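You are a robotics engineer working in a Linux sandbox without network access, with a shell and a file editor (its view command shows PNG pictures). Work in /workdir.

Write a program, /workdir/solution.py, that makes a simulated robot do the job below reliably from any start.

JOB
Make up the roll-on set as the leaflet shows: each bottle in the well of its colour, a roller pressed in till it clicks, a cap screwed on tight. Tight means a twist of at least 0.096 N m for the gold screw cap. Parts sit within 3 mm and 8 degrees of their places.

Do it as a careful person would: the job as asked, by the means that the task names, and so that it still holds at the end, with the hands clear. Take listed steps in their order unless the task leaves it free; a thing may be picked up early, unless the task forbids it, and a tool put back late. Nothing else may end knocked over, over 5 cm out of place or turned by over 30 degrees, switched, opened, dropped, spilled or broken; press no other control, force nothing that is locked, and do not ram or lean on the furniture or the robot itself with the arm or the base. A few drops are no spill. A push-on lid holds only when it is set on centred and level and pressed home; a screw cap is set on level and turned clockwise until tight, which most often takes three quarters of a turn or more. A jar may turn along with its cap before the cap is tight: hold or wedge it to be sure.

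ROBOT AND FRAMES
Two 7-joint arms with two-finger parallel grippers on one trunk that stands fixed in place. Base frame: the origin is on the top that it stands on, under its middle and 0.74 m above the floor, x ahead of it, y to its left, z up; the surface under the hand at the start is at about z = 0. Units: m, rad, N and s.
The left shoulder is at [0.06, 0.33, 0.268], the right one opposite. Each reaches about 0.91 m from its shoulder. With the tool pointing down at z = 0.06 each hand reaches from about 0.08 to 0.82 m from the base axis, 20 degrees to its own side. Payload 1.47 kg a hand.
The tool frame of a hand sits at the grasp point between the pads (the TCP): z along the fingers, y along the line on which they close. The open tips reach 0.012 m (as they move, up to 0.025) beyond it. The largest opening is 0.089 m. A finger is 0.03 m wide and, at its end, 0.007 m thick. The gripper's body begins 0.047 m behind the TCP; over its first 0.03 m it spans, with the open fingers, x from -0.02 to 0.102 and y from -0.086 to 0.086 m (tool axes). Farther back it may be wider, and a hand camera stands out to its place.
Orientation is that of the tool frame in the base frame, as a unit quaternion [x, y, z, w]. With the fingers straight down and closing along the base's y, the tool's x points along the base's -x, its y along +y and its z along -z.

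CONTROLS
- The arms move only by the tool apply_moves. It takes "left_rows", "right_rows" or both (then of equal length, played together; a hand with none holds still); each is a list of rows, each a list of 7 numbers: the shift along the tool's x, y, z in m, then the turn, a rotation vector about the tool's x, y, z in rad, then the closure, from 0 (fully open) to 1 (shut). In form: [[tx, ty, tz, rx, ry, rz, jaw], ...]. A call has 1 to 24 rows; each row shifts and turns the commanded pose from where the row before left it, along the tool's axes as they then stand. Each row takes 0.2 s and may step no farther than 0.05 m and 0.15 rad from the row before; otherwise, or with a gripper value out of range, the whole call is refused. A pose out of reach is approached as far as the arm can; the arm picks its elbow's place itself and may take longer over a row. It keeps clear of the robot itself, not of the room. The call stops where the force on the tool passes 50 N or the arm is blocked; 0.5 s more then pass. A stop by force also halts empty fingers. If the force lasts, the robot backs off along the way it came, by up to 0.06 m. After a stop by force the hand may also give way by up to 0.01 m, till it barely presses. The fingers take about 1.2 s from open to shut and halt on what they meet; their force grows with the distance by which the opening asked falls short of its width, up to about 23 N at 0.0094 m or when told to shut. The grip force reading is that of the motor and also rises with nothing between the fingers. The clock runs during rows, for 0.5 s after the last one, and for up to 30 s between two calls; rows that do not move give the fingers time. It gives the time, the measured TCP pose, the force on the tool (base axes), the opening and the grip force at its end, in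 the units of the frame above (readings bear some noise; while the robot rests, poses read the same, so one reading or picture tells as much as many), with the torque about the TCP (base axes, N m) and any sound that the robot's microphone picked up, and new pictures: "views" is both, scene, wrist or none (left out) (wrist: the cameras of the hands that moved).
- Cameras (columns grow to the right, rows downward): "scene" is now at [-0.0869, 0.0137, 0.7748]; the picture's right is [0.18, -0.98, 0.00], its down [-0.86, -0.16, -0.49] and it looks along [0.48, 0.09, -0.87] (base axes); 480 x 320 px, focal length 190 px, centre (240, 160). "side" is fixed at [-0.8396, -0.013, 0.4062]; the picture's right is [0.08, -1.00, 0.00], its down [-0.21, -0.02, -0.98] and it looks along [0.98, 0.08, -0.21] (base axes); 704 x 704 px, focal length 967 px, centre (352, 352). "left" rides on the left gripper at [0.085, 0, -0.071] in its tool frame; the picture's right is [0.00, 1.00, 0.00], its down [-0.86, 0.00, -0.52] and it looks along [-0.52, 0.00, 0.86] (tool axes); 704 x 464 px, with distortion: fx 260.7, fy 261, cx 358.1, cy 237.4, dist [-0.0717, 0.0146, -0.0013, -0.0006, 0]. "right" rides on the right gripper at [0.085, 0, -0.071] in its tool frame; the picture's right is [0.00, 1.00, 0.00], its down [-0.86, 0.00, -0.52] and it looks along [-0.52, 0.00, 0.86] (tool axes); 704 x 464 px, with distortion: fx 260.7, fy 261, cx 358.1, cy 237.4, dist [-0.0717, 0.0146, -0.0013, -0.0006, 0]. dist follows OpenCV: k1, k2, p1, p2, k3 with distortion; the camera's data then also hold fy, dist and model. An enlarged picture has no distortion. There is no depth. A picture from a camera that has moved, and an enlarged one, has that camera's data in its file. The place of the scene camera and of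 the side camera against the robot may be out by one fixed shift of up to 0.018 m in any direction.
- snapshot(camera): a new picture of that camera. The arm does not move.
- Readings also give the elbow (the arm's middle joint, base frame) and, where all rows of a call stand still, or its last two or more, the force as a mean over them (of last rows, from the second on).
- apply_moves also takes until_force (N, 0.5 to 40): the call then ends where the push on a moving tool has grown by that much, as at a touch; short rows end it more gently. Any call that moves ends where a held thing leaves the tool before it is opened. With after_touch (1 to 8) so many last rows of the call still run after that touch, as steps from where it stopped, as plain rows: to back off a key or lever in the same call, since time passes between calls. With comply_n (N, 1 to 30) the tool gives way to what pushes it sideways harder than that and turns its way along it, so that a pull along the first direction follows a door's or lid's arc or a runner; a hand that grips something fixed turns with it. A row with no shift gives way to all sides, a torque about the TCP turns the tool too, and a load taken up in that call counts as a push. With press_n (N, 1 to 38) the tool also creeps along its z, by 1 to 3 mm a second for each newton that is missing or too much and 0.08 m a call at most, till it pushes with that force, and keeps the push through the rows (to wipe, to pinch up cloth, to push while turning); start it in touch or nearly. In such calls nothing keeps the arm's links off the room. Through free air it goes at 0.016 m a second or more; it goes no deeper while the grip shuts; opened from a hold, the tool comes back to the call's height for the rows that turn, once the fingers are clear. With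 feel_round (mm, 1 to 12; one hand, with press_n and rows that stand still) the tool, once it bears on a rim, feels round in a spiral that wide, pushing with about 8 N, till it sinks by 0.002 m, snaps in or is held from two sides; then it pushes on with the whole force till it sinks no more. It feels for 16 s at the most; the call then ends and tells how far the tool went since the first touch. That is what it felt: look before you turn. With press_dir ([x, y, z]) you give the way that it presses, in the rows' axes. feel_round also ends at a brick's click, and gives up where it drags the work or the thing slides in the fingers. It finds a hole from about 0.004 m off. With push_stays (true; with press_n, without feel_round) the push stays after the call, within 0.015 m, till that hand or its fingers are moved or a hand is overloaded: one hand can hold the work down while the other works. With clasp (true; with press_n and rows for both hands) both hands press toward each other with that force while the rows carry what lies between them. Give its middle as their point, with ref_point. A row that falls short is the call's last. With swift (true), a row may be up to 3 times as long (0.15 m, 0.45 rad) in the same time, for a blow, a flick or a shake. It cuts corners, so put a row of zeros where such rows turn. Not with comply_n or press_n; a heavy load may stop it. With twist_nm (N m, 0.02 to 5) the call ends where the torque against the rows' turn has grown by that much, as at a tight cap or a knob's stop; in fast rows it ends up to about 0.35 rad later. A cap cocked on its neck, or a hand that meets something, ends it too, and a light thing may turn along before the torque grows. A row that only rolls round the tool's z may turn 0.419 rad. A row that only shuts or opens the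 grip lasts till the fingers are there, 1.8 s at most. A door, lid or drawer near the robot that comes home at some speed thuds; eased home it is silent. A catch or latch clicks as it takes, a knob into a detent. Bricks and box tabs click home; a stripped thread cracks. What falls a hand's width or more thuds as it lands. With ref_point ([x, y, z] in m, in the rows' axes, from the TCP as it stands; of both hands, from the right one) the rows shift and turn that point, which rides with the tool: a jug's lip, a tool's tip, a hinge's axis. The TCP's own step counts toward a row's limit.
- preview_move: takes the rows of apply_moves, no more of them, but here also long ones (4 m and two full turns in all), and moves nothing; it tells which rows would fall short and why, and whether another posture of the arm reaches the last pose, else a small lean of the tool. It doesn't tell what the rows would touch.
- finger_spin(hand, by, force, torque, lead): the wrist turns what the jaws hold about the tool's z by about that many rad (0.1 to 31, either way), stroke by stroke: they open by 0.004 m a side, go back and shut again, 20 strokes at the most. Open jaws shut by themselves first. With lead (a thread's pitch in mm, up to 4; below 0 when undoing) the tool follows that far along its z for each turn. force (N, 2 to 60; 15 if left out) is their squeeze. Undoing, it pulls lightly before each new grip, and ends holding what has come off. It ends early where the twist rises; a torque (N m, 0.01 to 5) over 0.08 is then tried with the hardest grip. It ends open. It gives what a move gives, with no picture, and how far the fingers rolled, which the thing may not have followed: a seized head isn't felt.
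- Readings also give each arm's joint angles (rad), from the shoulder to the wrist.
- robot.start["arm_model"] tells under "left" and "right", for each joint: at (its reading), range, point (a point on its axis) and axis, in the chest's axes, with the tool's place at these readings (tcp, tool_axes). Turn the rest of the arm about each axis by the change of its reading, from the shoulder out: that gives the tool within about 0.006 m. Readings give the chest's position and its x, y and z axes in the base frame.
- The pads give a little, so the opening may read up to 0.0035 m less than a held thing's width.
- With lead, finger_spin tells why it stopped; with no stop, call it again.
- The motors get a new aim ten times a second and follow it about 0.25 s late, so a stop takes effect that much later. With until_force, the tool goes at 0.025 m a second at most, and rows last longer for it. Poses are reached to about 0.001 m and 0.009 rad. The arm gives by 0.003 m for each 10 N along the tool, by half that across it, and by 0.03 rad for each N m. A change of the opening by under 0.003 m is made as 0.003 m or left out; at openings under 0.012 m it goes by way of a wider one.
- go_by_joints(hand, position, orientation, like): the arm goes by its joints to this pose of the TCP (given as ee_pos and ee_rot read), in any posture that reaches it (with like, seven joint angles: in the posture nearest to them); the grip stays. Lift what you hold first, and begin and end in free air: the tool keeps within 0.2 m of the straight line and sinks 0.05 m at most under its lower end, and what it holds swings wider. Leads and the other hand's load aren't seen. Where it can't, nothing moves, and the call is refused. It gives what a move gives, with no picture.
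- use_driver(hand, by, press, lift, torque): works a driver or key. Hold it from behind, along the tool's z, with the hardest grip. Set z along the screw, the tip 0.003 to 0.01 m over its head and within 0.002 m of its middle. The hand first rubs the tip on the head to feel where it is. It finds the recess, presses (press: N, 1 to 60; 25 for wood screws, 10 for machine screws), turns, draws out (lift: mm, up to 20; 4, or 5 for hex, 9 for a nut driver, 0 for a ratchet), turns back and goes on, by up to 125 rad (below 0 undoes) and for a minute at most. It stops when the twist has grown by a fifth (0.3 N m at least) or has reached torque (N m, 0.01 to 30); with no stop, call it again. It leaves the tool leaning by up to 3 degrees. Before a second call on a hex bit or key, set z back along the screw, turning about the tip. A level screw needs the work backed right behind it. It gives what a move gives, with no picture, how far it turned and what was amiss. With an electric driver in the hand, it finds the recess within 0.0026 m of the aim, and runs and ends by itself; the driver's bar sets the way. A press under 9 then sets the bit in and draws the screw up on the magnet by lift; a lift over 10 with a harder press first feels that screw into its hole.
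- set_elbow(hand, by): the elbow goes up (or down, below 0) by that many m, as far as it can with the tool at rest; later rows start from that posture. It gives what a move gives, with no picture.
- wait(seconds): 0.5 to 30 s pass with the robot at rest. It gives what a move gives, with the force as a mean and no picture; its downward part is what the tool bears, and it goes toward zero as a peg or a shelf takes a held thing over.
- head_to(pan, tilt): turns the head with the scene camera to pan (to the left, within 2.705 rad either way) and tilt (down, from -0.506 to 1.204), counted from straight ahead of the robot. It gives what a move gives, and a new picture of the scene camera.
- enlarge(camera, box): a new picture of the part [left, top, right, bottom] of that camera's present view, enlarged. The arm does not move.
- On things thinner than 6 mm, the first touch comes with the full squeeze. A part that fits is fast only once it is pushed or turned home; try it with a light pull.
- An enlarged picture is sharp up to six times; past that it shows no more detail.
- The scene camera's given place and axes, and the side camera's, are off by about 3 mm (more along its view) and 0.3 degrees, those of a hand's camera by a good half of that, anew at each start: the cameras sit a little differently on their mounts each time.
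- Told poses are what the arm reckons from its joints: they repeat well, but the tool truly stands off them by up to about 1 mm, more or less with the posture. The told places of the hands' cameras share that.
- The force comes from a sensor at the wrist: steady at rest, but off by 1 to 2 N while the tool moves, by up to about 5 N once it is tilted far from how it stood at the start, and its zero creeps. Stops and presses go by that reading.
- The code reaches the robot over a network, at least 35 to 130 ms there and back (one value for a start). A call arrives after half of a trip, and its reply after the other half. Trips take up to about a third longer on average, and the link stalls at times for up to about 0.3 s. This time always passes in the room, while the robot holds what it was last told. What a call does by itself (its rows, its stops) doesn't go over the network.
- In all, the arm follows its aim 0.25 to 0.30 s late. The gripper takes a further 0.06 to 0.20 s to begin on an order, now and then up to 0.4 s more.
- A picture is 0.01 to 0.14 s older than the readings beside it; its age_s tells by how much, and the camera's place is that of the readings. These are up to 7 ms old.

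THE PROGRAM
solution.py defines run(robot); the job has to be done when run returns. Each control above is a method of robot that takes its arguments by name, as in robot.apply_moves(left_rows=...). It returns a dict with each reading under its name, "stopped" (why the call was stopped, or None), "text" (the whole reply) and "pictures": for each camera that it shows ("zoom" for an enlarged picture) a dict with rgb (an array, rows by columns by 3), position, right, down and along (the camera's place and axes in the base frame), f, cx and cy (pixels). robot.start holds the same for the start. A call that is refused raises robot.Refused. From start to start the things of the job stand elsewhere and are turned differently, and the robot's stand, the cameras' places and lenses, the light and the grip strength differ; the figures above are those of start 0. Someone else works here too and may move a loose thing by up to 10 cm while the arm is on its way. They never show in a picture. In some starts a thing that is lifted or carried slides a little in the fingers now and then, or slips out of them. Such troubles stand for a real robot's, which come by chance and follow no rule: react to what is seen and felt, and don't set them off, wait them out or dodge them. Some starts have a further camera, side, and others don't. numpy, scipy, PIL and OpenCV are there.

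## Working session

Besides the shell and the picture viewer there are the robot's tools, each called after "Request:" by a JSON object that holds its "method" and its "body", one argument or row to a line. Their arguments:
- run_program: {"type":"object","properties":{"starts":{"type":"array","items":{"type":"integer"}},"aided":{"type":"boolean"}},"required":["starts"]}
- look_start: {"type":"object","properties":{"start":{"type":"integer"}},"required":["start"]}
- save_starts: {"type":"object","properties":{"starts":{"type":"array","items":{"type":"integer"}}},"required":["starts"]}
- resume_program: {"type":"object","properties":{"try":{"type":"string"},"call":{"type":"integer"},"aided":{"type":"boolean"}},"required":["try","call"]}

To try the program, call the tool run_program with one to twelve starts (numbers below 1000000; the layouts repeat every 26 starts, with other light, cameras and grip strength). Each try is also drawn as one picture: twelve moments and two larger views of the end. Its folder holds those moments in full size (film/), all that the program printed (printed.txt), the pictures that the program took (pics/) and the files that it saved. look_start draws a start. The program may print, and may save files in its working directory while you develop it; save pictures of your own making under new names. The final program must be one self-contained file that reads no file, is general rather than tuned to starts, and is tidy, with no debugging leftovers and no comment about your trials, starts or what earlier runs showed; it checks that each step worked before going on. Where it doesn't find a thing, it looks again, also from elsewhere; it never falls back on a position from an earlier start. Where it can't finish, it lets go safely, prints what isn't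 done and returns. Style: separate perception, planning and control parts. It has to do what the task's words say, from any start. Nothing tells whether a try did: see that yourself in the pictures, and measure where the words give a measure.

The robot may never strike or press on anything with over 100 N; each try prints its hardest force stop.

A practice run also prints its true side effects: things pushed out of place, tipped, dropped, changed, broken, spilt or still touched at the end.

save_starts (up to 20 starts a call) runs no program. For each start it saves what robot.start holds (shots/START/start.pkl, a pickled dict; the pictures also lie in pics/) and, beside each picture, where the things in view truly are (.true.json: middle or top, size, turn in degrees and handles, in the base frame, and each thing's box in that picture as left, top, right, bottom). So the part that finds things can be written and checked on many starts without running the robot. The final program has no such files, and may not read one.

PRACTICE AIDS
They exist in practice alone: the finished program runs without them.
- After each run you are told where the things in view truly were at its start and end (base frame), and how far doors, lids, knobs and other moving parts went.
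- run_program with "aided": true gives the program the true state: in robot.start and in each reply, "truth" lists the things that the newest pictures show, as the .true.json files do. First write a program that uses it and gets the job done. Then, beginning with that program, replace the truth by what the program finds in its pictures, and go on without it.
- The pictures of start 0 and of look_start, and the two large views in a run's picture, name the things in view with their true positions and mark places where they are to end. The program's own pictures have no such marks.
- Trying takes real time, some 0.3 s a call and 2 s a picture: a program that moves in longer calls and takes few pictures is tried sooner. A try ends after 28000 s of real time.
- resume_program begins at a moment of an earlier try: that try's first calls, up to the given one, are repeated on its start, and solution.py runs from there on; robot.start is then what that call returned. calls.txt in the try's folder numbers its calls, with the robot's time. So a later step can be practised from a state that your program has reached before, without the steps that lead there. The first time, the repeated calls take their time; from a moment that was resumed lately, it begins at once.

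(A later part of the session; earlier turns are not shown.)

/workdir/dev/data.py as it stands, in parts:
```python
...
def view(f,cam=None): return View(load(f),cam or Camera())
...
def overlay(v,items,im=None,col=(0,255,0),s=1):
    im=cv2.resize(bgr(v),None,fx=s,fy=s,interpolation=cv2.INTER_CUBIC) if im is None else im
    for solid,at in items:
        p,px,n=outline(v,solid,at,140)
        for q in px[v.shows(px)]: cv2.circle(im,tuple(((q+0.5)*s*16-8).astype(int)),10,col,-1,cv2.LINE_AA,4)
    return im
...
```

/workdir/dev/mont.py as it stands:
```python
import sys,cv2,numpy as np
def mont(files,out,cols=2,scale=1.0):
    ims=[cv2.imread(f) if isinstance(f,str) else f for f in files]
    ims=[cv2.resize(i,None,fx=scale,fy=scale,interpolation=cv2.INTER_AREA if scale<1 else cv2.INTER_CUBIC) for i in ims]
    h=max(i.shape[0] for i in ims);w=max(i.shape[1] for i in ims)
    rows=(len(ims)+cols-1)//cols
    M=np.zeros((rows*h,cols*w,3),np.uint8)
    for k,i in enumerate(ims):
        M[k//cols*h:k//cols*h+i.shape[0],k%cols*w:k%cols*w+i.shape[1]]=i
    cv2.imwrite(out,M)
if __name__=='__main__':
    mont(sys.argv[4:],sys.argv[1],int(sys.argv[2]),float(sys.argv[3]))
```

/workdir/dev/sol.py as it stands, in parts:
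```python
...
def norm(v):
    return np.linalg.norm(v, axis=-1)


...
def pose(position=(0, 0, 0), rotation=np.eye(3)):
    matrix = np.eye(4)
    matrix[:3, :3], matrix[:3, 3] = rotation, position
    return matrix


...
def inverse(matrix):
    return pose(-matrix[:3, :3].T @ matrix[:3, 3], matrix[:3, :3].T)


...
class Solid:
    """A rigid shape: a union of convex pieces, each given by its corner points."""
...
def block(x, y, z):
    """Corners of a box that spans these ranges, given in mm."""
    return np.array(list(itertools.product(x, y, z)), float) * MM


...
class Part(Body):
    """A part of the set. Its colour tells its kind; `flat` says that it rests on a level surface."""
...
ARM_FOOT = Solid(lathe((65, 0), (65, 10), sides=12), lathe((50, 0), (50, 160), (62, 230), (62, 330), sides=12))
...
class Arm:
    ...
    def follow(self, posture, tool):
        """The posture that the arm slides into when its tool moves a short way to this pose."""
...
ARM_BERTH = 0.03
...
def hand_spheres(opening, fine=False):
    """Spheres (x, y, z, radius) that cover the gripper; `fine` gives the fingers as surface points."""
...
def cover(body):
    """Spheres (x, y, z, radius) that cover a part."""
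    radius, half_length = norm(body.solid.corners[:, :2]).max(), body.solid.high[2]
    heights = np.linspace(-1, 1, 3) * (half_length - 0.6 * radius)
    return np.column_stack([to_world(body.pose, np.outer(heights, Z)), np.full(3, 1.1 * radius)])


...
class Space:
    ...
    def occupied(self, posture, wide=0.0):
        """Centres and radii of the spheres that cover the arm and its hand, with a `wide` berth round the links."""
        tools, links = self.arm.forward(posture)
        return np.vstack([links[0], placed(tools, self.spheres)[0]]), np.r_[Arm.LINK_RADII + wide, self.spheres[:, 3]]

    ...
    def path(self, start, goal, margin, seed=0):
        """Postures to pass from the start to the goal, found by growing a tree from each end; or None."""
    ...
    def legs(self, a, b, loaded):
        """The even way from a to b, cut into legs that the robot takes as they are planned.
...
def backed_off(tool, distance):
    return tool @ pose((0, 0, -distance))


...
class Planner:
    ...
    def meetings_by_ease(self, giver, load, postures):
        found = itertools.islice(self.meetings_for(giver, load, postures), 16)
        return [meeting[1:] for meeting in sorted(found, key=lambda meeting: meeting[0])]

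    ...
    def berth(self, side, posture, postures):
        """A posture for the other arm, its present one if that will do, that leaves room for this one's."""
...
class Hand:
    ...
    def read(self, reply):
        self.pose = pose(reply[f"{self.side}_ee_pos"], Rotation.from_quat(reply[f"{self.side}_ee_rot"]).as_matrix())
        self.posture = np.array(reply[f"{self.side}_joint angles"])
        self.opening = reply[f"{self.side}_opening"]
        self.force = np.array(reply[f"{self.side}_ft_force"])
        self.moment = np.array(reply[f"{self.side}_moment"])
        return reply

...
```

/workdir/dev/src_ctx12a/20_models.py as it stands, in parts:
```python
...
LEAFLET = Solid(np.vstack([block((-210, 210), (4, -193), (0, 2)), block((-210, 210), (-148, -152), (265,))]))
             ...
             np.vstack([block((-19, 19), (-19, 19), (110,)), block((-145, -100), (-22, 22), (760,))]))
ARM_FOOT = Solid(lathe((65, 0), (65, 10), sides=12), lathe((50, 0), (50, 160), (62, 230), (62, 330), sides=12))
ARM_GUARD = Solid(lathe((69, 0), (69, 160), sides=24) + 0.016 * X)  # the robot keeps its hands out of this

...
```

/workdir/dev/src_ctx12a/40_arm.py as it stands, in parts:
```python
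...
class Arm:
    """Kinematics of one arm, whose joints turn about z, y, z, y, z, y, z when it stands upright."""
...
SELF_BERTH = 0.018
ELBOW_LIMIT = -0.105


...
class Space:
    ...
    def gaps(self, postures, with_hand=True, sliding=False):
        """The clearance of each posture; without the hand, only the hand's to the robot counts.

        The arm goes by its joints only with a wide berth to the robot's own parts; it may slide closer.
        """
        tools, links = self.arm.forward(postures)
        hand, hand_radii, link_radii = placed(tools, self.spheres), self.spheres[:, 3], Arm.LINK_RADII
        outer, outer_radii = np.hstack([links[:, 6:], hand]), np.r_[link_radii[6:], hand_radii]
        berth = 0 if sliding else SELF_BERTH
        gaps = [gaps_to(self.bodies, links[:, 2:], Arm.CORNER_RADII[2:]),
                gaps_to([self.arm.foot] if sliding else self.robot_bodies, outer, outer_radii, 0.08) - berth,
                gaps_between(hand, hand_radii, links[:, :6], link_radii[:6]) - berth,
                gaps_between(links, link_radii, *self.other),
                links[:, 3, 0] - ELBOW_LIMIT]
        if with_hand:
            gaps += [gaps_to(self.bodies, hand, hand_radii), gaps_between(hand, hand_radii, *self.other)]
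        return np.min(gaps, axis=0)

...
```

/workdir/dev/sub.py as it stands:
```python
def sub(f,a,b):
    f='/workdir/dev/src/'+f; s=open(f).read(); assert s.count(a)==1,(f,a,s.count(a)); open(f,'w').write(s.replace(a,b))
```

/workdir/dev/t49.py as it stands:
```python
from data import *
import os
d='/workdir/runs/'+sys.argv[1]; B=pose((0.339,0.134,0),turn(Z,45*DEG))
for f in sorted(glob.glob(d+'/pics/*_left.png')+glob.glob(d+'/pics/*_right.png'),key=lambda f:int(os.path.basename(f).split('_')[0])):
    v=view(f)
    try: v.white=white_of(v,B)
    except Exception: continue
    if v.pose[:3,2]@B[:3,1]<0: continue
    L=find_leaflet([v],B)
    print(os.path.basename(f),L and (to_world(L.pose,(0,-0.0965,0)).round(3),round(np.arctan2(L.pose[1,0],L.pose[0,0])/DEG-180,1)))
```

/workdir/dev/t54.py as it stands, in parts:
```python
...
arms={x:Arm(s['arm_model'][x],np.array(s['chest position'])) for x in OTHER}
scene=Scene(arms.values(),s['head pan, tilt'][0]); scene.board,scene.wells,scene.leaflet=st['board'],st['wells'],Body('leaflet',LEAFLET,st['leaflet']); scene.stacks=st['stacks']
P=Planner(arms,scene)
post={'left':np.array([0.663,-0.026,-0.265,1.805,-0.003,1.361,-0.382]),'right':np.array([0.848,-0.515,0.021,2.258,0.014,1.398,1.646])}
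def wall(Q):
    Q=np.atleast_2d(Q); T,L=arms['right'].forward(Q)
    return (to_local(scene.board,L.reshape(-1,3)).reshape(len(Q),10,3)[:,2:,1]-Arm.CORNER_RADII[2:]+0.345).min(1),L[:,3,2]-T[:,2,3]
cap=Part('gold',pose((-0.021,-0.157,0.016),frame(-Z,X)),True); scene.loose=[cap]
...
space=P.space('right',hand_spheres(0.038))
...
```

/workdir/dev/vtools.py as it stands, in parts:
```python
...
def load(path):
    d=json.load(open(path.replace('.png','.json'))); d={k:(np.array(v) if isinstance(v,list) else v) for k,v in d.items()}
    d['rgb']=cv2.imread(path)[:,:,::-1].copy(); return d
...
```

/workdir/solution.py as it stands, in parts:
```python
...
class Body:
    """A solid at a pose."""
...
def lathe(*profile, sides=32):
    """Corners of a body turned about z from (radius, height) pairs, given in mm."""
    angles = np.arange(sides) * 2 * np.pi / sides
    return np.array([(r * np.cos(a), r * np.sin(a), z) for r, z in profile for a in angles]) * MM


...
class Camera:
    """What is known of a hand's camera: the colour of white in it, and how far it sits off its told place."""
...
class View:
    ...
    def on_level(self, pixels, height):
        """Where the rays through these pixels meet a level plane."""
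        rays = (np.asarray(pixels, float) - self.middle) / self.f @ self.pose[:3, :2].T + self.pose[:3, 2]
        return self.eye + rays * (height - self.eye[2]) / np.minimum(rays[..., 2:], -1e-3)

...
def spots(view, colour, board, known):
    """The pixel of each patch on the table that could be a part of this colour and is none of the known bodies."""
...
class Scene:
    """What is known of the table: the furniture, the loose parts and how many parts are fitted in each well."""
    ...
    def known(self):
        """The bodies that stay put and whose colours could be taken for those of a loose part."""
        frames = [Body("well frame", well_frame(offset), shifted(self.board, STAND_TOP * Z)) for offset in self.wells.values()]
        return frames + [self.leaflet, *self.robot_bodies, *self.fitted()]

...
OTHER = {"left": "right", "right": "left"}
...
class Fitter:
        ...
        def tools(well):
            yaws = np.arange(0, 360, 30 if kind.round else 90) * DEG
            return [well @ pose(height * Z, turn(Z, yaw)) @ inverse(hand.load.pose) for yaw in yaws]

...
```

View /workdir/dev/m1.png

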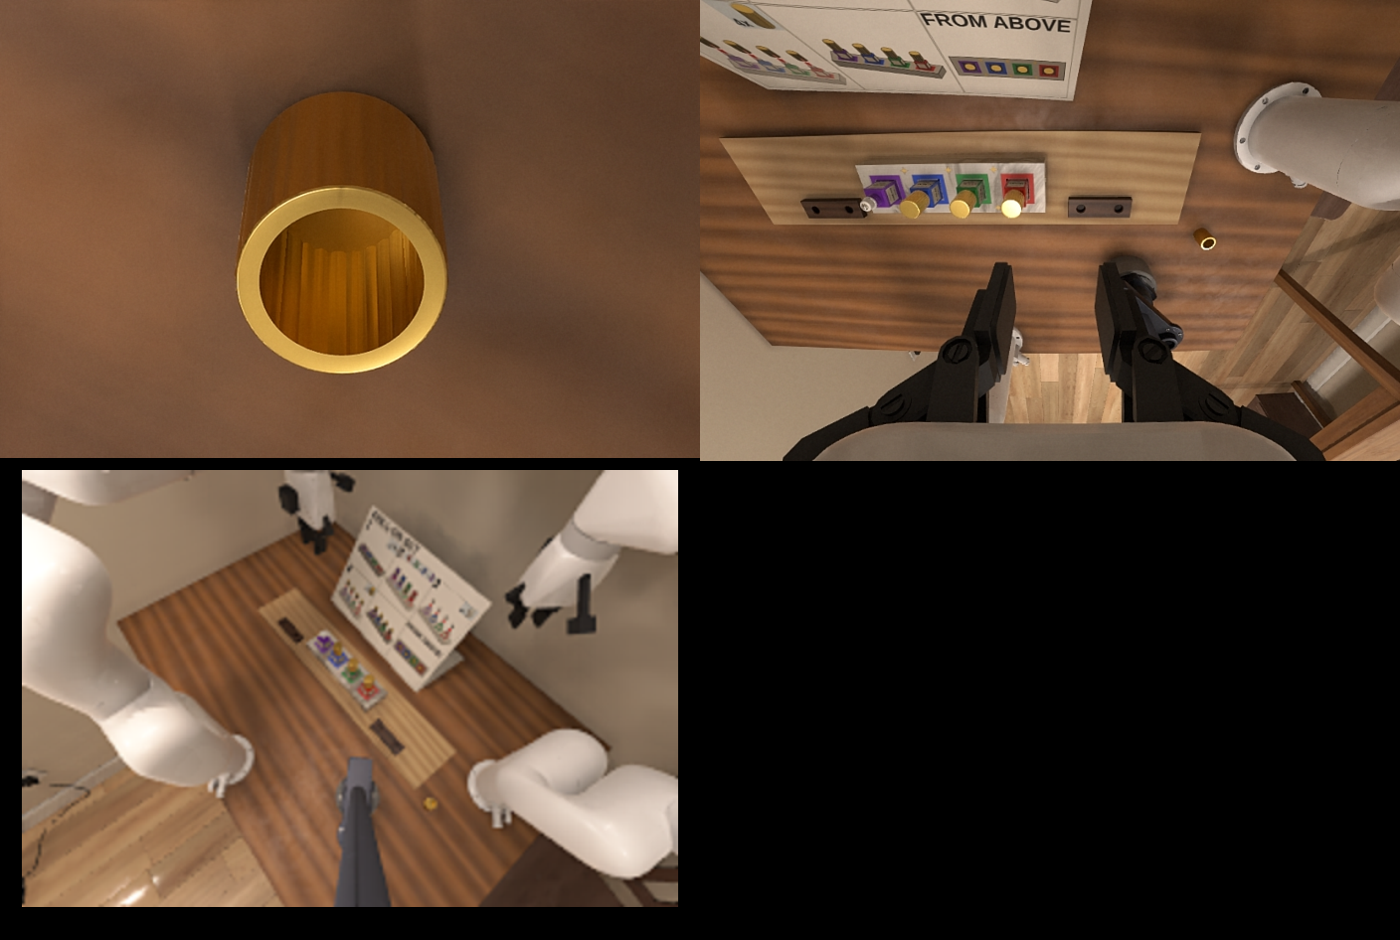

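```bash
cd /workdir/dev && cat > t55.py <<'E'
exec(open('t54.py').read().split("space=P.space")[0])
q=arms['right'].follow(np.array([1.3,-1.27,0.52,2.84,0.5,1.53,1.68]),backed_off(grab,0.16))
q=arms['right'].follow(arms['right'].follow(q,backed_off(grab,0.08)),backed_off(grab,0.16)); print(q.round(2),wall(q))
scene.loose=[]; load=Part('gold',inverse(grab)@cap.pose); post['right']=q
M=P.meetings_by_ease('right',load,post)
sp=np.vstack([hand_spheres(0.0255),cover(load)])
for give,_ in M[:2]:
    b=P.berth('right',give,post); print('give',give.round(2),'left',b is not None and b.round(2))
    room=P.space('right',sp,P.space('left',hand_spheres(0.037)).occupied(post['left'] if b is None else b,ARM_BERTH))
    for seed in range(int(sys.argv[1])):
        t=time.time(); path=room.path(q,give,0.018,seed)
        if not path: print(seed,'none %.1f s'%(time.time()-t)); continue
        stops=[x for a,b in zip(path,path[1:]) for x in room.legs(a,b,True)]
        v,e=wall(np.array(stops))
        print(seed,'%.1f s'%(time.time()-t),len(stops),'wall min %.0f at %d'%(v.min()*1e3,v.argmin()+1),'elbow-tcp min %.0f at %d'%(e.min()*1e3,e.argmin()+1),'| wall',(v[:9]*1e3).round().astype(int),'e',(e[:9]*1e3).round().astype(int))
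E
timeout 500 python3 t55.py 14
```

```text
[ 1.29 -1.27  0.53  2.84  0.5   1.54  1.67] (array([0.0782]), array([0.191]))
give [ 1.29  0.29  0.05  2.33 -2.8   1.08 -0.18] left False
0 0.2 s 14 wall min 96 at 1 elbow-tcp min -136 at 6 | wall [ 96 115 127 140 151 162 155 151 152] e [ 169  128   69  -19 -100 -136  -66   18  109]
1 0.2 s 12 wall min 96 at 1 elbow-tcp min 128 at 2 | wall [ 96 115 158 189 193 199 205 213 219] e [169 128 273 366 358 340 320 303 293]
2 0.2 s 10 wall min 96 at 1 elbow-tcp min 85 at 5 | wall [ 96 115 106 104 109 120 162 199 224] e [169 128 129 107  85  93 139 197 264]
3 0.2 s 12 wall min 99 at 1 elbow-tcp min 198 at 8 | wall [ 99 119 136 148 151 153 155 157 180] e [224 259 300 346 346 317 264 198 203]
4 0.2 s 8 wall min 90 at 4 elbow-tcp min 128 at 2 | wall [ 96 115 102  90 128 171 212 239] e [169 128 161 186 184 206 257 333]
5 0.2 s 10 wall min 96 at 1 elbow-tcp min 60 at 6 | wall [ 96 115 118 123 129 136 164 193 220] e [169 128 124 105  80  60 102 164 244]
6 0.2 s 8 wall min 96 at 1 elbow-tcp min 128 at 2 | wall [ 96 115 139 171 191 211 225 239] e [169 128 238 343 318 303 308 333]
7 0.2 s 10 wall min 96 at 1 elbow-tcp min 15 at 5 | wall [ 96 115 116 118 120 122 150 182 215] e [169 128  85  40  15  27 129 209 275]
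8 0.3 s 12 wall min 96 at 1 elbow-tcp min 128 at 2 | wall [ 96 115 109 106 113 124 139 157 178] e [169 128 134 146 154 153 152 159 179]
9 0.2 s 10 wall min 96 at 1 elbow-tcp min 128 at 2 | wall [ 96 115 125 134 143 151 166 189 217] e [169 128 143 150 159 177 199 232 278]
10 0.2 s 9 wall min 65 at 5 elbow-tcp min 40 at 5 | wall [ 96 115  87  75  65 118 170 214 239] e [169 128  90  65  40  74 135 224 333]
11 0.2 s 12 wall min 96 at 1 elbow-tcp min 61 at 4 | wall [ 96 115 110 105 115 128 144 163 183] e [169 128 106  61 119 152 168 177 191]
12 0.2 s 11 wall min 96 at 1 elbow-tcp min -59 at 5 | wall [ 96 115 109 105 102 127 157 180 204] e [169 128  49  -4 -59  66 198 203 226]
13 0.2 s 12 wall min 96 at 1 elbow-tcp min 128 at 2 | wall [ 96 115 138 171 181 191 201 211 220] e [169 128 263 362 352 332 309 291 282]
give [ 1.29  0.29  0.05  2.33 -2.8   1.08 -0.18] left False
0 0.2 s 14 wall min 96 at 1 elbow-tcp min -136 at 6 | wall [ 96 115 127 140 151 162 155 151 152] e [ 169  128   69  -19 -100 -136  -66   18  109]
1 0.2 s 12 wall min 96 at 1 elbow-tcp min 128 at 2 | wall [ 96 115 158 189 193 199 205 213 219] e [169 128 273 366 358 340 320 303 293]
2 0.2 s 10 wall min 96 at 1 elbow-tcp min 85 at 5 | wall [ 96 115 106 104 109 120 162 199 224] e [169 128 129 107  85  93 139 197 264]
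3 0.2 s 12 wall min 99 at 1 elbow-tcp min 198 at 8 | wall [ 99 119 136 148 151 153 155 157 180] e [224 259 300 346 346 317 264 198 203]
4 0.2 s 8 wall min 90 at 4 elbow-tcp min 128 at 2 | wall [ 96 115 102  90 128 171 212 239] e [169 128 161 186 184 206 257 333]
5 0.2 s 10 wall min 96 at 1 elbow-tcp min 60 at 6 | wall [ 96 115 118 123 129 136 164 193 220] e [169 128 124 105  80  60 102 164 244]
6 0.2 s 8 wall min 96 at 1 elbow-tcp min 128 at 2 | wall [ 96 115 139 171 191 211 225 239] e [169 128 238 343 318 303 308 333]
7 0.2 s 10 wall min 96 at 1 elbow-tcp min 15 at 5 | wall [ 96 115 116 118 120 122 150 182 215] e [169 128  85  40  15  27 129 209 275]
8 0.2 s 12 wall min 96 at 1 elbow-tcp min 128 at 2 | wall [ 96 115 109 106 113 124 139 157 178] e [169 128 134 146 154 153 152 159 179]
9 0.2 s 10 wall min 96 at 1 elbow-tcp min 128 at 2 | wall [ 96 115 125 134 143 151 166 189 217] e [169 128 143 150 159 177 199 232 278]
10 0.2 s 9 wall min 65 at 5 elbow-tcp min 40 at 5 | wall [ 96 115  87  75  65 118 170 214 239] e [169 128  90  65  40  74 135 224 333]
11 0.3 s 12 wall min 96 at 1 elbow-tcp min 61 at 4 | wall [ 96 115 110 105 115 128 144 163 183] e [169 128 106  61 119 152 168 177 191]
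12 0.2 s 11 wall min 96 at 1 elbow-tcp min -59 at 5 | wall [ 96 115 109 105 102 127 157 180 204] e [169 128  49  -4 -59  66 198 203 226]
13 0.2 s 12 wall min 96 at 1 elbow-tcp min 128 at 2 | wall [ 96 115 138 171 181 191 201 211 220] e [169 128 263 362 352 332 309 291 282]
```

```bash
cd /workdir && awk '{n=substr($1,2)+0} n>=480 && n<=693' runs/062_start1029/events.txt | cut -c1-220; grep -h "surveyed" runs/0[4-6]*/events.txt | python3 -c "
import sys,re,ast,collections
C=collections.Counter()
for l in sys.stdin:
    for c,p,t,f in ast.literal_eval(l[l.index('['):].replace('np.float64','')):
        if p[0]<0.02 and abs(p[1])>0.24: C[(c,round(p[0],2),round(p[1],2),round(p[2],2))]+=1
print(C)
"; sed -n 1,190p dev/src/34_parts.py | grep -n -A48 "^def find_parts"; grep -n -A28 "^def spots" dev/src/3*.py
```

```text
#480 t688 r1357 surveyed [('pale', [0.292, -0.118, 0.009], 100, 1), ('pale', [-0.041, 0.338, 0.011], 81, 0)]
#480 t688 r1357   NOT AS THOUGHT flipped
#480 t688 r1358  pick pale roller left pass [-0.041  0.338  0.011] tilt 81 flat 0 cost 2.0 open 27 pitch 90 lean 28 back 0.08 
#509 t743 r1457 surveyed [('pale', [0.292, -0.118, 0.009], 100, 1), ('pale', [-0.038, 0.337, 0.014], 112, 0)]
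#554 t784 r1559 surveyed [('pale', [0.292, -0.117, 0.009], 100, 1)]
#554 t784 r1559   NOT AS THOUGHT flipped
#554 t784 r1565  pick pale roller right push [ 0.292 -0.117  0.009] tilt 100 flat 1 cost 8.7 open 0 pitch 95 lean 20 back 0.08 [-0.038 -0.065  0.   ]
#560 t807 r1594   apply_moves: stopped in row 13 (right hand): FORCE 
#576 t827 r1632 surveyed [('pale', [0.282, -0.141, 0.009], 100, 1)]
#576 t827 r1639  pick pale roller left push [ 0.282 -0.141  0.009] tilt 100 flat 1 cost 8.0 open 0 pitch 92 lean 20 back 0.08 [-0.016 -0.058  0.   ]
#583 t852 r1673   apply_moves: stopped in row 16 (left hand): FORCE 
#600 t869 r1713 surveyed [('pale', [0.276, -0.168, 0.009], 100, 1)]
#600 t869 r1714  pick pale roller left shift [ 0.276 -0.168  0.009] tilt 100 flat 1 cost 4.6 open 30 pitch 105 lean 5 back 0.08 
#609 t905 r1773   taken 0.0171
#610 t907 r1777  lay down pale roller
#617 t920 r1804   apply_moves: stopped in row 20 (left hand): FORCE 
#635 t937 r1843 surveyed [('pale', [0.263, 0.198, 0.009], 100, 1)]
#635 t937 r1844  pick pale roller right pass [0.263 0.198 0.009] tilt 100 flat 1 cost 1.4 open 27 pitch 90 lean 10 back 0.08 
#643 t950 r1864   MISSED 0.0269
#643 t950 r1864 SETBACK the right hand missed the pale roller ['attempt', 'press_roller', 'set_in', 'fetch', 'take_up']
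#674 t977 r1920 surveyed [('pale', [0.217, 0.239, 0.015], 10, 0), ('gold', [0.54, 0.387, 0.013], 90, 1), ('gold', [0.13, -0.144, 0.022], 90, 1), ('gold', [0.571, 0.198, 0.022], 90, 1), ('gold', [0.054, -0.202, 0.016], 18
#674 t977 r1920 checkpoint 674 call 674
#674 t977 r1920 STEP press_roller purple
#674 t977 r1920  pick pale roller right fit [0.217 0.239 0.015] tilt 10 flat 0 cost 0.3 open 26 pitch 0 lean 10 back 0.08 
#693 t1002 r1973 surveyed [('pale', [0.216, 0.244, 0.009], 100, 1), ('pale', [-0.041, 0.338, 0.011], 85, 0)]
#693 t1002 r1973   NOT AS THOUGHT flipped
#693 t1002 r1974  pick pale roller left pass [0.216 0.244 0.009] tilt 100 flat 1 cost 3.6 open 22 pitch 90 lean 18 back 0.08 
Counter({('pale', -0.04, 0.34, 0.01): 4, ('pale', -0.03, 0.33, 0.02): 1})
177:def find_parts(colours, stations, board, known):
178-    """The parts of these colours; each station is a wide view and the enlarged views taken with it."""
179-    shares = {}
180-    for colour, (wide, _), _ in itertools.product(colours, stations, range(2)):
181-        for pixel in spots(wide, colour, board, known + list(shares)):
182-            place = wide.on_level(pixel, 0.02)
183-            views = [min(zooms, key=lambda zoom: norm(zoom.project(place) - zoom.size / 2)) for _, zooms in stations if zooms]
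184-            part, share = identify(colour, wide, pixel, views, board)
185-            rivals = [other for other in known + list(shares) if part and isinstance(other, Part) and clash(part, other)]
186-            if part and all(other.colour == colour and shares.get(other, 1) < share for other in rivals):
187-                shares = {other: its_share for other, its_share in shares.items() if other not in rivals} | {part: share}
188-    return list(shares)
189-
190-
dev/src/34_parts.py:4:def spots(view, colour, board, known):
dev/src/34_parts.py-5-    """The pixel of each patch on the table that could be a part of this colour and is none of the known bodies."""
dev/src/34_parts.py-6-    kind, found = KIND_OF_COLOUR[colour], []
dev/src/34_parts.py-7-    marble = [Body("stand", FURNITURE["stand"], board)] if kind is ROLLERS else []
dev/src/34_parts.py-8-    hidden = view.covered(known + marble, margin=2)
dev/src/34_parts.py-9-    if kind is not BOTTLES:
dev/src/34_parts.py-10-        hidden |= cv2.dilate(np.max([view.mask(oil) for oil in OIL_COLOURS], axis=0), np.ones((5, 5))) > 0
dev/src/34_parts.py-11-    for patch in patches(view, colour, hidden):
dev/src/34_parts.py-12-        middle = patch.mean(0)
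dev/src/34_parts.py-13-        point = view.on_level(middle, 0.02)
dev/src/34_parts.py-14-        size = facing_area(view, point, len(patch)) / (kind.widths[2] * kind.length)
dev/src/34_parts.py-15-        if FURNITURE["table"].distance(to_local(board, point[None]))[0] > 0.021 or not 0.25 < size < 4:
dev/src/34_parts.py-16-            continue
dev/src/34_parts.py-17-        if kind is BOTTLES or size < 1.6:
dev/src/34_parts.py-18-            found.append(middle)
dev/src/34_parts.py-19-        else:
dev/src/34_parts.py-20-            along = (patch - middle) @ np.linalg.eigh(np.cov(patch.T))[1][:, 1]
dev/src/34_parts.py-21-            found += [patch[side * along > 0].mean(0) for side in (-1, 1)]
dev/src/34_parts.py-22-    return found
dev/src/34_parts.py-23-
dev/src/34_parts.py-24-
dev/src/34_parts.py-25-def resting_height(kind, rotation):
dev/src/34_parts.py-26-    return -(kind.solid.corners @ rotation[2]).min()
dev/src/34_parts.py-27-
dev/src/34_parts.py-28-
dev/src/34_parts.py-29-def resting_rotations(kind):
dev/src/34_parts.py-30-    """Ways in which a part can stand or lie, spaced closely enough for a fit to reach those between."""
dev/src/34_parts.py-31-    for tilt in kind.rests:
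dev/src/34_parts.py-32-        if abs(np.sin(tilt)) > 0.1:
```

```bash
cd /workdir/dev && cat > t56.py <<'E'
from data import *
import os
d='/workdir/runs/062_start1029/pics/'
items=[]
for side in (1,-1):
    P=np.array([-0.03,0.33*side,0.02]); found=[]
    for f in glob.glob(d+'*_zoom.json')+glob.glob(d+'*_left.json')+glob.glob(d+'*_right.json')+glob.glob('/workdir/runs/061_start1029/pics/*_right.json'):
        j=json.load(open(f)); r=P-np.array(j['position']); z=r@j['along']
        if z>0.05:
            u,v=j['f']*(r@j['right'])/z,j['f']*(r@j['down'])/z
            if abs(u)<250 and abs(v)<160: found.append((j['f']/z,f,np.round(j['position'],2).tolist()))
    found.sort(reverse=True); seen=[]
    for s,f,pos in found:
        if all(norm(np.array(pos)-p)>0.08 for p in seen) and len(seen)<3: seen.append(np.array(pos)); items.append((f[:-5]+'.png',side)); print(f,round(s),pos)
ims=[]
PLUG=Solid(block(*eval(sys.argv[1])))
for f,side in items:
    v=view(f); at=pose((0.06,0.33*side,0)); im=overlay(v,[(ARM_FOOT,at)]); im=overlay(v,[(PLUG,at)],im,(0,0,255))
    ims.append(cv2.resize(im,(600,396)))
while len(ims)<6: ims.append(np.zeros_like(ims[0]))
cv2.imwrite('m1.png',np.vstack([np.hstack(ims[:3]),np.hstack(ims[3:6])]))
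E
python3 t56.py "((-110,0),(-30,30),(0,55))"
```

```text
/workdir/runs/062_start1029/pics/511_zoom.json 8177 [-0.18, 0.37, 0.14]
/workdir/runs/062_start1029/pics/603_left.json 490 [0.39, 0.16, 0.39]
/workdir/runs/062_start1029/pics/598_left.json 440 [0.4, 0.0, 0.39]
/workdir/runs/062_start1029/pics/012_right.json 668 [0.12, 0.02, 0.39]
/workdir/runs/062_start1029/pics/587_right.json 644 [0.26, -0.28, 0.39]
```

View /workdir/dev/m1.png

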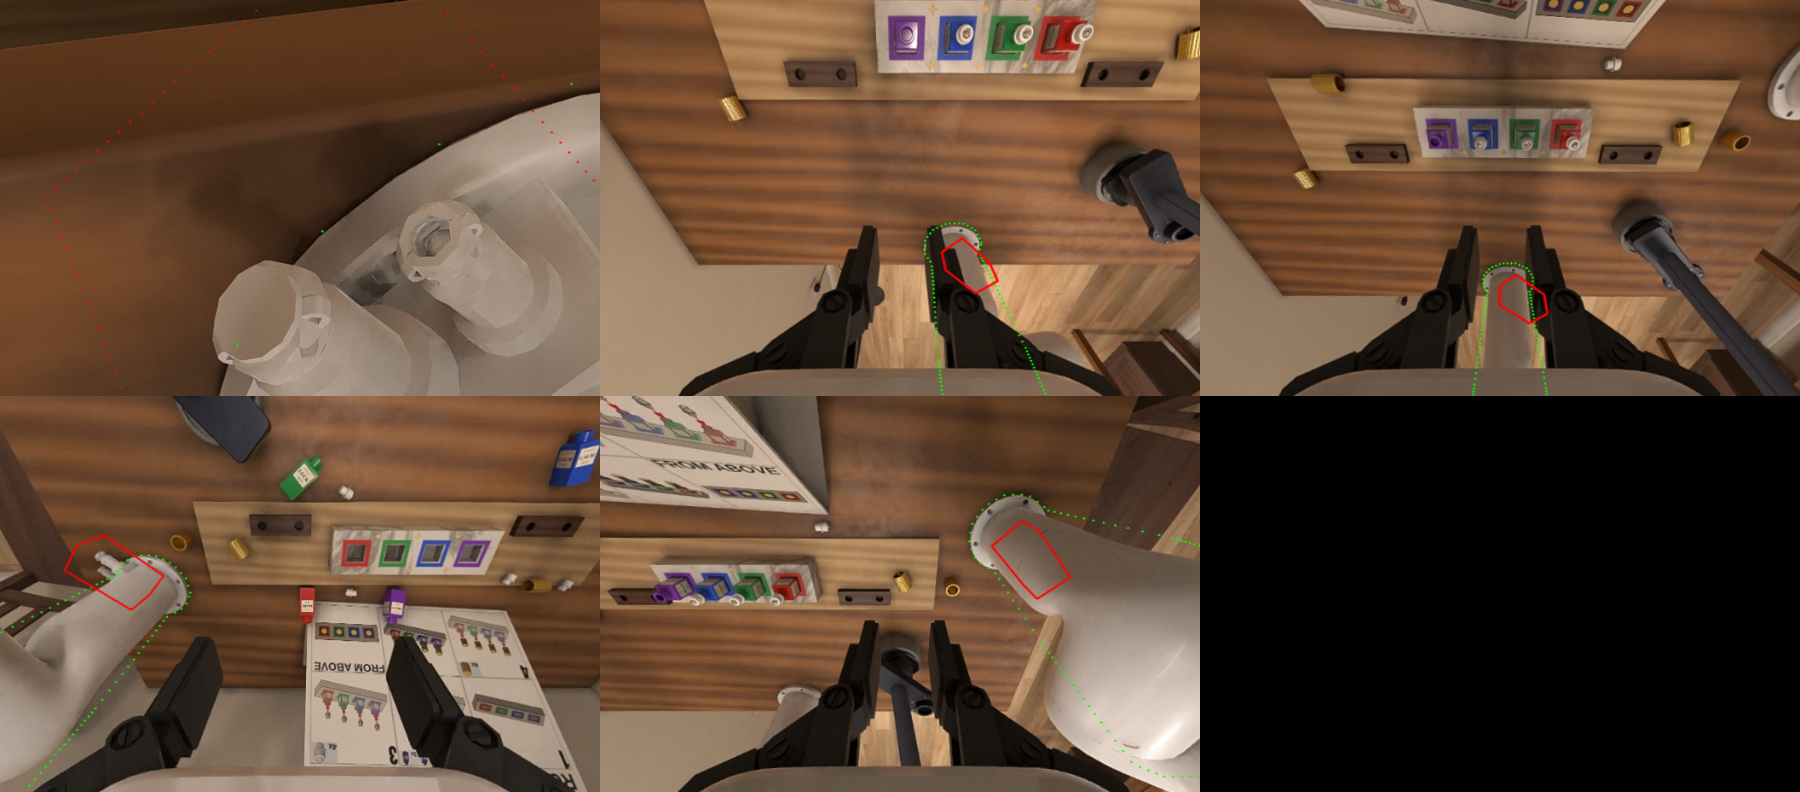

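```bash
cd /workdir/dev && cat > t57.py <<'E'
from data import *
import os
st=pickle.load(open('/workdir/runs/062_start1029/ckpt_850.pkl','rb')); s=st['start']; B=st['board']
arms={x:Arm(s['arm_model'][x],np.array(s['chest position'])) for x in OTHER}
scene=Scene(arms.values(),s['head pan, tilt'][0]); scene.board,scene.wells,scene.leaflet=B,st['wells'],Body('leaflet',LEAFLET,st['leaflet'])
near=other=0
for f in sorted(glob.glob('/workdir/runs/062_start1029/pics/*_left.png')+glob.glob('/workdir/runs/062_start1029/pics/*_right.png')):
    side=f.split('_')[-1][:-4]; c=Camera(); c.white,c.offset=st['hands'][side]['white'],st['hands'][side]['offset']; v=view(f,c)
    for px in spots(v,'pale',B,scene.known()):
        p=v.on_level(px,0.02)
        if p[0]<0.02 and abs(abs(p[1])-0.33)<0.08: near+=1; print(os.path.basename(f),p.round(3))
        else: other+=1
print('by the sockets',near,'elsewhere',other)
E
echo before; python3 t57.py
python3 - <<'E'
from sub import sub
sub('20_models.py',"""ARM_FOOT = Solid(lathe((65, 0), (65, 10), sides=12), lathe((50, 0), (50, 160), (62, 230), (62, 330), sides=12))
""","""CABLE_SOCKETS = block((-105, 0), (-28, 28), (0, 58))
ARM_FOOT = Solid(lathe((65, 0), (65, 10), sides=12), lathe((50, 0), (50, 160), (62, 230), (62, 330), sides=12), CABLE_SOCKETS)
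""")
sub('40_arm.py',"""ELBOW_LIMIT = -0.105
""","""# The robot may take another posture than the one asked if the elbow lies farther back, or farther under the tool, than this.
ELBOW_BACK, ELBOW_UNDER = 0.105, 0.03
""")
sub('40_arm.py',"""                links[:, 3, 0] - ELBOW_LIMIT]
""","""                links[:, 3, 0] + ELBOW_BACK,
                links[:, 3, 2] - tools[:, 2, 3] + ELBOW_UNDER]
""")
E
cd .. && dev/build.sh && cd dev && grep -n "ELBOW_" ../solution.py; echo after; python3 t57.py; timeout 300 python3 t55.py 30 | head -32 | cut -c1-70
```

```text
before
010_right.png [-0.029 -0.327  0.02 ]
010_right.png [-0.013 -0.336  0.02 ]
012_right.png [-0.028 -0.328  0.02 ]
012_right.png [-0.013 -0.338  0.02 ]
021_right.png [-0.028 -0.326  0.02 ]
021_right.png [-0.013 -0.338  0.02 ]
043_right.png [-0.026  0.327  0.02 ]
111_right.png [-0.028 -0.327  0.02 ]
111_right.png [-0.013 -0.338  0.02 ]
122_right.png [-0.029 -0.328  0.02 ]
122_right.png [-0.013 -0.338  0.02 ]
131_left.png [-0.054  0.286  0.02 ]
142_right.png [-0.027  0.328  0.02 ]
308_right.png [-0.028 -0.327  0.02 ]
308_right.png [-0.013 -0.338  0.02 ]
310_left.png [-0.052  0.288  0.02 ]
313_right.png [-0.027  0.328  0.02 ]
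482_right.png [-0.028 -0.328  0.02 ]
482_right.png [-0.013 -0.338  0.02 ]
487_left.png [-0.05   0.291  0.02 ]
489_right.png [-0.032  0.329  0.02 ]
517_right.png [-0.028 -0.328  0.02 ]
517_right.png [-0.012 -0.338  0.02 ]
522_left.png [-0.044  0.291  0.02 ]
524_right.png [-0.033  0.327  0.02 ]
548_right.png [-0.029 -0.327  0.02 ]
548_right.png [-0.013 -0.338  0.02 ]
553_left.png [-0.045  0.291  0.02 ]
556_right.png [-0.032  0.329  0.02 ]
564_right.png [-0.029 -0.328  0.02 ]
564_right.png [-0.013 -0.338  0.02 ]
569_left.png [-0.045  0.291  0.02 ]
582_right.png [-0.013 -0.338  0.02 ]
582_right.png [-0.03  -0.335  0.02 ]
617_right.png [-0.028 -0.327  0.02 ]
617_right.png [-0.013 -0.338  0.02 ]
621_left.png [-0.044  0.291  0.02 ]
624_right.png [-0.027  0.328  0.02 ]
642_right.png [-0.028 -0.327  0.02 ]
642_right.png [-0.013 -0.338  0.02 ]
646_left.png [-0.049  0.29   0.02 ]
648_right.png [-0.026  0.327  0.02 ]
679_right.png [-0.029 -0.327  0.02 ]
679_right.png [-0.012 -0.337  0.02 ]
682_left.png [-0.046  0.291  0.02 ]
685_right.png [-0.026  0.326  0.02 ]
706_right.png [-0.029 -0.327  0.02 ]
706_right.png [-0.013 -0.338  0.02 ]
712_right.png [-0.028 -0.327  0.02 ]
712_right.png [-0.013 -0.339  0.02 ]
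718_left.png [-0.054  0.286  0.02 ]
723_right.png [-0.027  0.329  0.02 ]
723_right.png [-0.045  0.284  0.02 ]
737_right.png [-0.028 -0.327  0.02 ]
737_right.png [-0.013 -0.339  0.02 ]
742_left.png [-0.053  0.286  0.02 ]
745_right.png [-0.032  0.327  0.02 ]
926_right.png [-0.028 -0.325  0.02 ]
926_right.png [-0.012 -0.337  0.02 ]
929_left.png [-0.049  0.292  0.02 ]
931_right.png [-0.027  0.328  0.02 ]
931_right.png [-0.062  0.3    0.02 ]
by the sockets 62 elsewhere 194
895:ELBOW_BACK, ELBOW_UNDER = 0.105, 0.03
985:                links[:, 3, 0] + ELBOW_BACK,
986:                links[:, 3, 2] - tools[:, 2, 3] + ELBOW_UNDER]
after
131_left.png [-0.054  0.286  0.02 ]
310_left.png [-0.052  0.288  0.02 ]
487_left.png [-0.053  0.288  0.02 ]
522_left.png [-0.048  0.286  0.02 ]
553_left.png [-0.049  0.286  0.02 ]
569_left.png [-0.048  0.287  0.02 ]
621_left.png [-0.048  0.287  0.02 ]
646_left.png [-0.052  0.288  0.02 ]
682_left.png [-0.049  0.287  0.02 ]
718_left.png [-0.054  0.286  0.02 ]
723_right.png [-0.046  0.284  0.02 ]
742_left.png [-0.053  0.286  0.02 ]
929_left.png [-0.052  0.288  0.02 ]
931_right.png [-0.062  0.3    0.02 ]
by the sockets 14 elsewhere 194
[ 1.29 -1.27  0.53  2.84  0.5   1.54  1.67] (array([0.0782]), array([0
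give [ 1.29  0.29  0.05  2.33 -2.8   1.08 -0.18] left False
0 0.2 s 10 wall min 96 at 1 elbow-tcp min 128 at 2 | wall [ 96 115 153
1 0.2 s 12 wall min 96 at 1 elbow-tcp min 128 at 2 | wall [ 96 115 158
2 0.2 s 10 wall min 96 at 1 elbow-tcp min 85 at 5 | wall [ 96 115 106 
3 0.2 s 12 wall min 99 at 1 elbow-tcp min 198 at 8 | wall [ 99 119 136
4 0.2 s 8 wall min 90 at 4 elbow-tcp min 128 at 2 | wall [ 96 115 102 
5 0.2 s 10 wall min 96 at 1 elbow-tcp min 60 at 6 | wall [ 96 115 118 
6 0.2 s 8 wall min 96 at 1 elbow-tcp min 128 at 2 | wall [ 96 115 139 
7 0.2 s 10 wall min 96 at 1 elbow-tcp min 15 at 5 | wall [ 96 115 116 
8 0.2 s 12 wall min 96 at 1 elbow-tcp min 128 at 2 | wall [ 96 115 109
9 0.2 s 10 wall min 96 at 1 elbow-tcp min 128 at 2 | wall [ 96 115 125
10 0.2 s 9 wall min 65 at 5 elbow-tcp min 40 at 5 | wall [ 96 115  87 
11 0.2 s 12 wall min 96 at 1 elbow-tcp min 61 at 4 | wall [ 96 115 110
12 0.2 s 10 wall min 96 at 1 elbow-tcp min 128 at 2 | wall [ 96 115 12
13 0.2 s 12 wall min 96 at 1 elbow-tcp min 128 at 2 | wall [ 96 115 13
14 0.2 s 12 wall min 96 at 1 elbow-tcp min 128 at 2 | wall [ 96 115 11
15 0.2 s 12 wall min 96 at 1 elbow-tcp min 112 at 5 | wall [ 96 115 11
16 0.2 s 12 wall min 96 at 1 elbow-tcp min 128 at 2 | wall [ 96 115 12
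17 0.2 s 12 wall min 96 at 1 elbow-tcp min -4 at 4 | wall [ 96 115 113
18 0.3 s 9 wall min 46 at 5 elbow-tcp min 128 at 2 | wall [ 96 115  78
19 0.2 s 12 wall min 96 at 1 elbow-tcp min 128 at 2 | wall [ 96 115 13
20 0.2 s 8 wall min 96 at 1 elbow-tcp min 128 at 2 | wall [ 96 115 138
21 0.2 s 10 wall min 96 at 1 elbow-tcp min 0 at 6 | wall [ 96 115 111 
22 0.2 s 8 wall min 96 at 1 elbow-tcp min 128 at 2 | wall [ 96 115 132
23 0.2 s 10 wall min 72 at 2 elbow-tcp min 63 at 2 | wall [ 77  72  82
24 0.2 s 10 wall min 56 at 4 elbow-tcp min 128 at 2 | wall [ 96 115  8
25 0.2 s 10 wall min 96 at 1 elbow-tcp min 91 at 5 | wall [ 96 115 124
26 0.2 s 11 wall min 72 at 2 elbow-tcp min 123 at 3 | wall [ 73  72  7
27 0.2 s 10 wall min 96 at 1 elbow-tcp min 128 at 2 | wall [ 96 115 11
28 0.2 s 8 wall min 96 at 1 elbow-tcp min 128 at 2 | wall [ 96 115 173
29 0.2 s 12 wall min 96 at 1 elbow-tcp min 128 at 2 | wall [ 96 115 17
Exception ignored on flushing sys.stdout:
BrokenPipeError: [Errno 32] Broken pipe
```

```bash
cd /workdir/dev && timeout 200 python3 t49.py 061_start1025; awk '{print $1,$2,$4}' ../runs/061_start1025/calls.txt | grep -E "wait|finger" | tr '\n' ';'
```

```text
038_left.png (array([ 0.511, -0.017,  0.   ]), np.float64(-132.1))
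046_right.png (array([ 0.517, -0.014, -0.   ]), np.float64(-132.3))
185_left.png (array([ 0.521, -0.025,  0.   ]), np.float64(-130.5))
188_right.png (array([ 0.528, -0.021,  0.   ]), np.float64(-130.6))
367_left.png (array([ 0.522, -0.025,  0.   ]), np.float64(-130.4))
371_right.png (array([ 0.528, -0.021,  0.   ]), np.float64(-130.6))
389_left.png (array([ 0.521, -0.025,  0.   ]), np.float64(-130.4))
392_right.png (array([ 0.528, -0.021,  0.   ]), np.float64(-130.5))
409_left.png (array([ 0.522, -0.024,  0.   ]), np.float64(-130.5))
412_right.png (array([ 0.528, -0.022,  0.   ]), np.float64(-130.5))
429_left.png (array([ 0.521, -0.024,  0.   ]), np.float64(-130.5))
431_right.png (array([ 0.527, -0.021,  0.   ]), np.float64(-130.6))
590_left.png (array([ 0.522, -0.024,  0.   ]), np.float64(-130.4))
592_right.png (array([ 0.528, -0.022,  0.   ]), np.float64(-130.6))
668_left.png (array([ 0.522, -0.025,  0.   ]), np.float64(-130.4))
671_right.png (array([ 0.527, -0.021, -0.   ]), np.float64(-130.5))
458 712.6 finger_spin;500 825.9 finger_spin;518 859.2 wait;520 861.9 wait;582 1021.1 finger_spin;652 1183.0 finger_spin;
```

```bash
cd /workdir && wc -l solution.py && grep -n "ELBOW_BACK\|CABLE_SOCKETS" solution.py && grep -n "pickle\|open(" solution.py; python -c "import ast;ast.parse(open('solution.py').read())"
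```

```text
2133 solution.py
231:CABLE_SOCKETS = block((-105, 0), (-28, 28), (0, 58))
232:ARM_FOOT = Solid(lathe((65, 0), (65, 10), sides=12), lathe((50, 0), (50, 160), (62, 230), (62, 330), sides=12), CABLE_SOCKETS)
895:ELBOW_BACK, ELBOW_UNDER = 0.105, 0.03
985:                links[:, 3, 0] + ELBOW_BACK,
```

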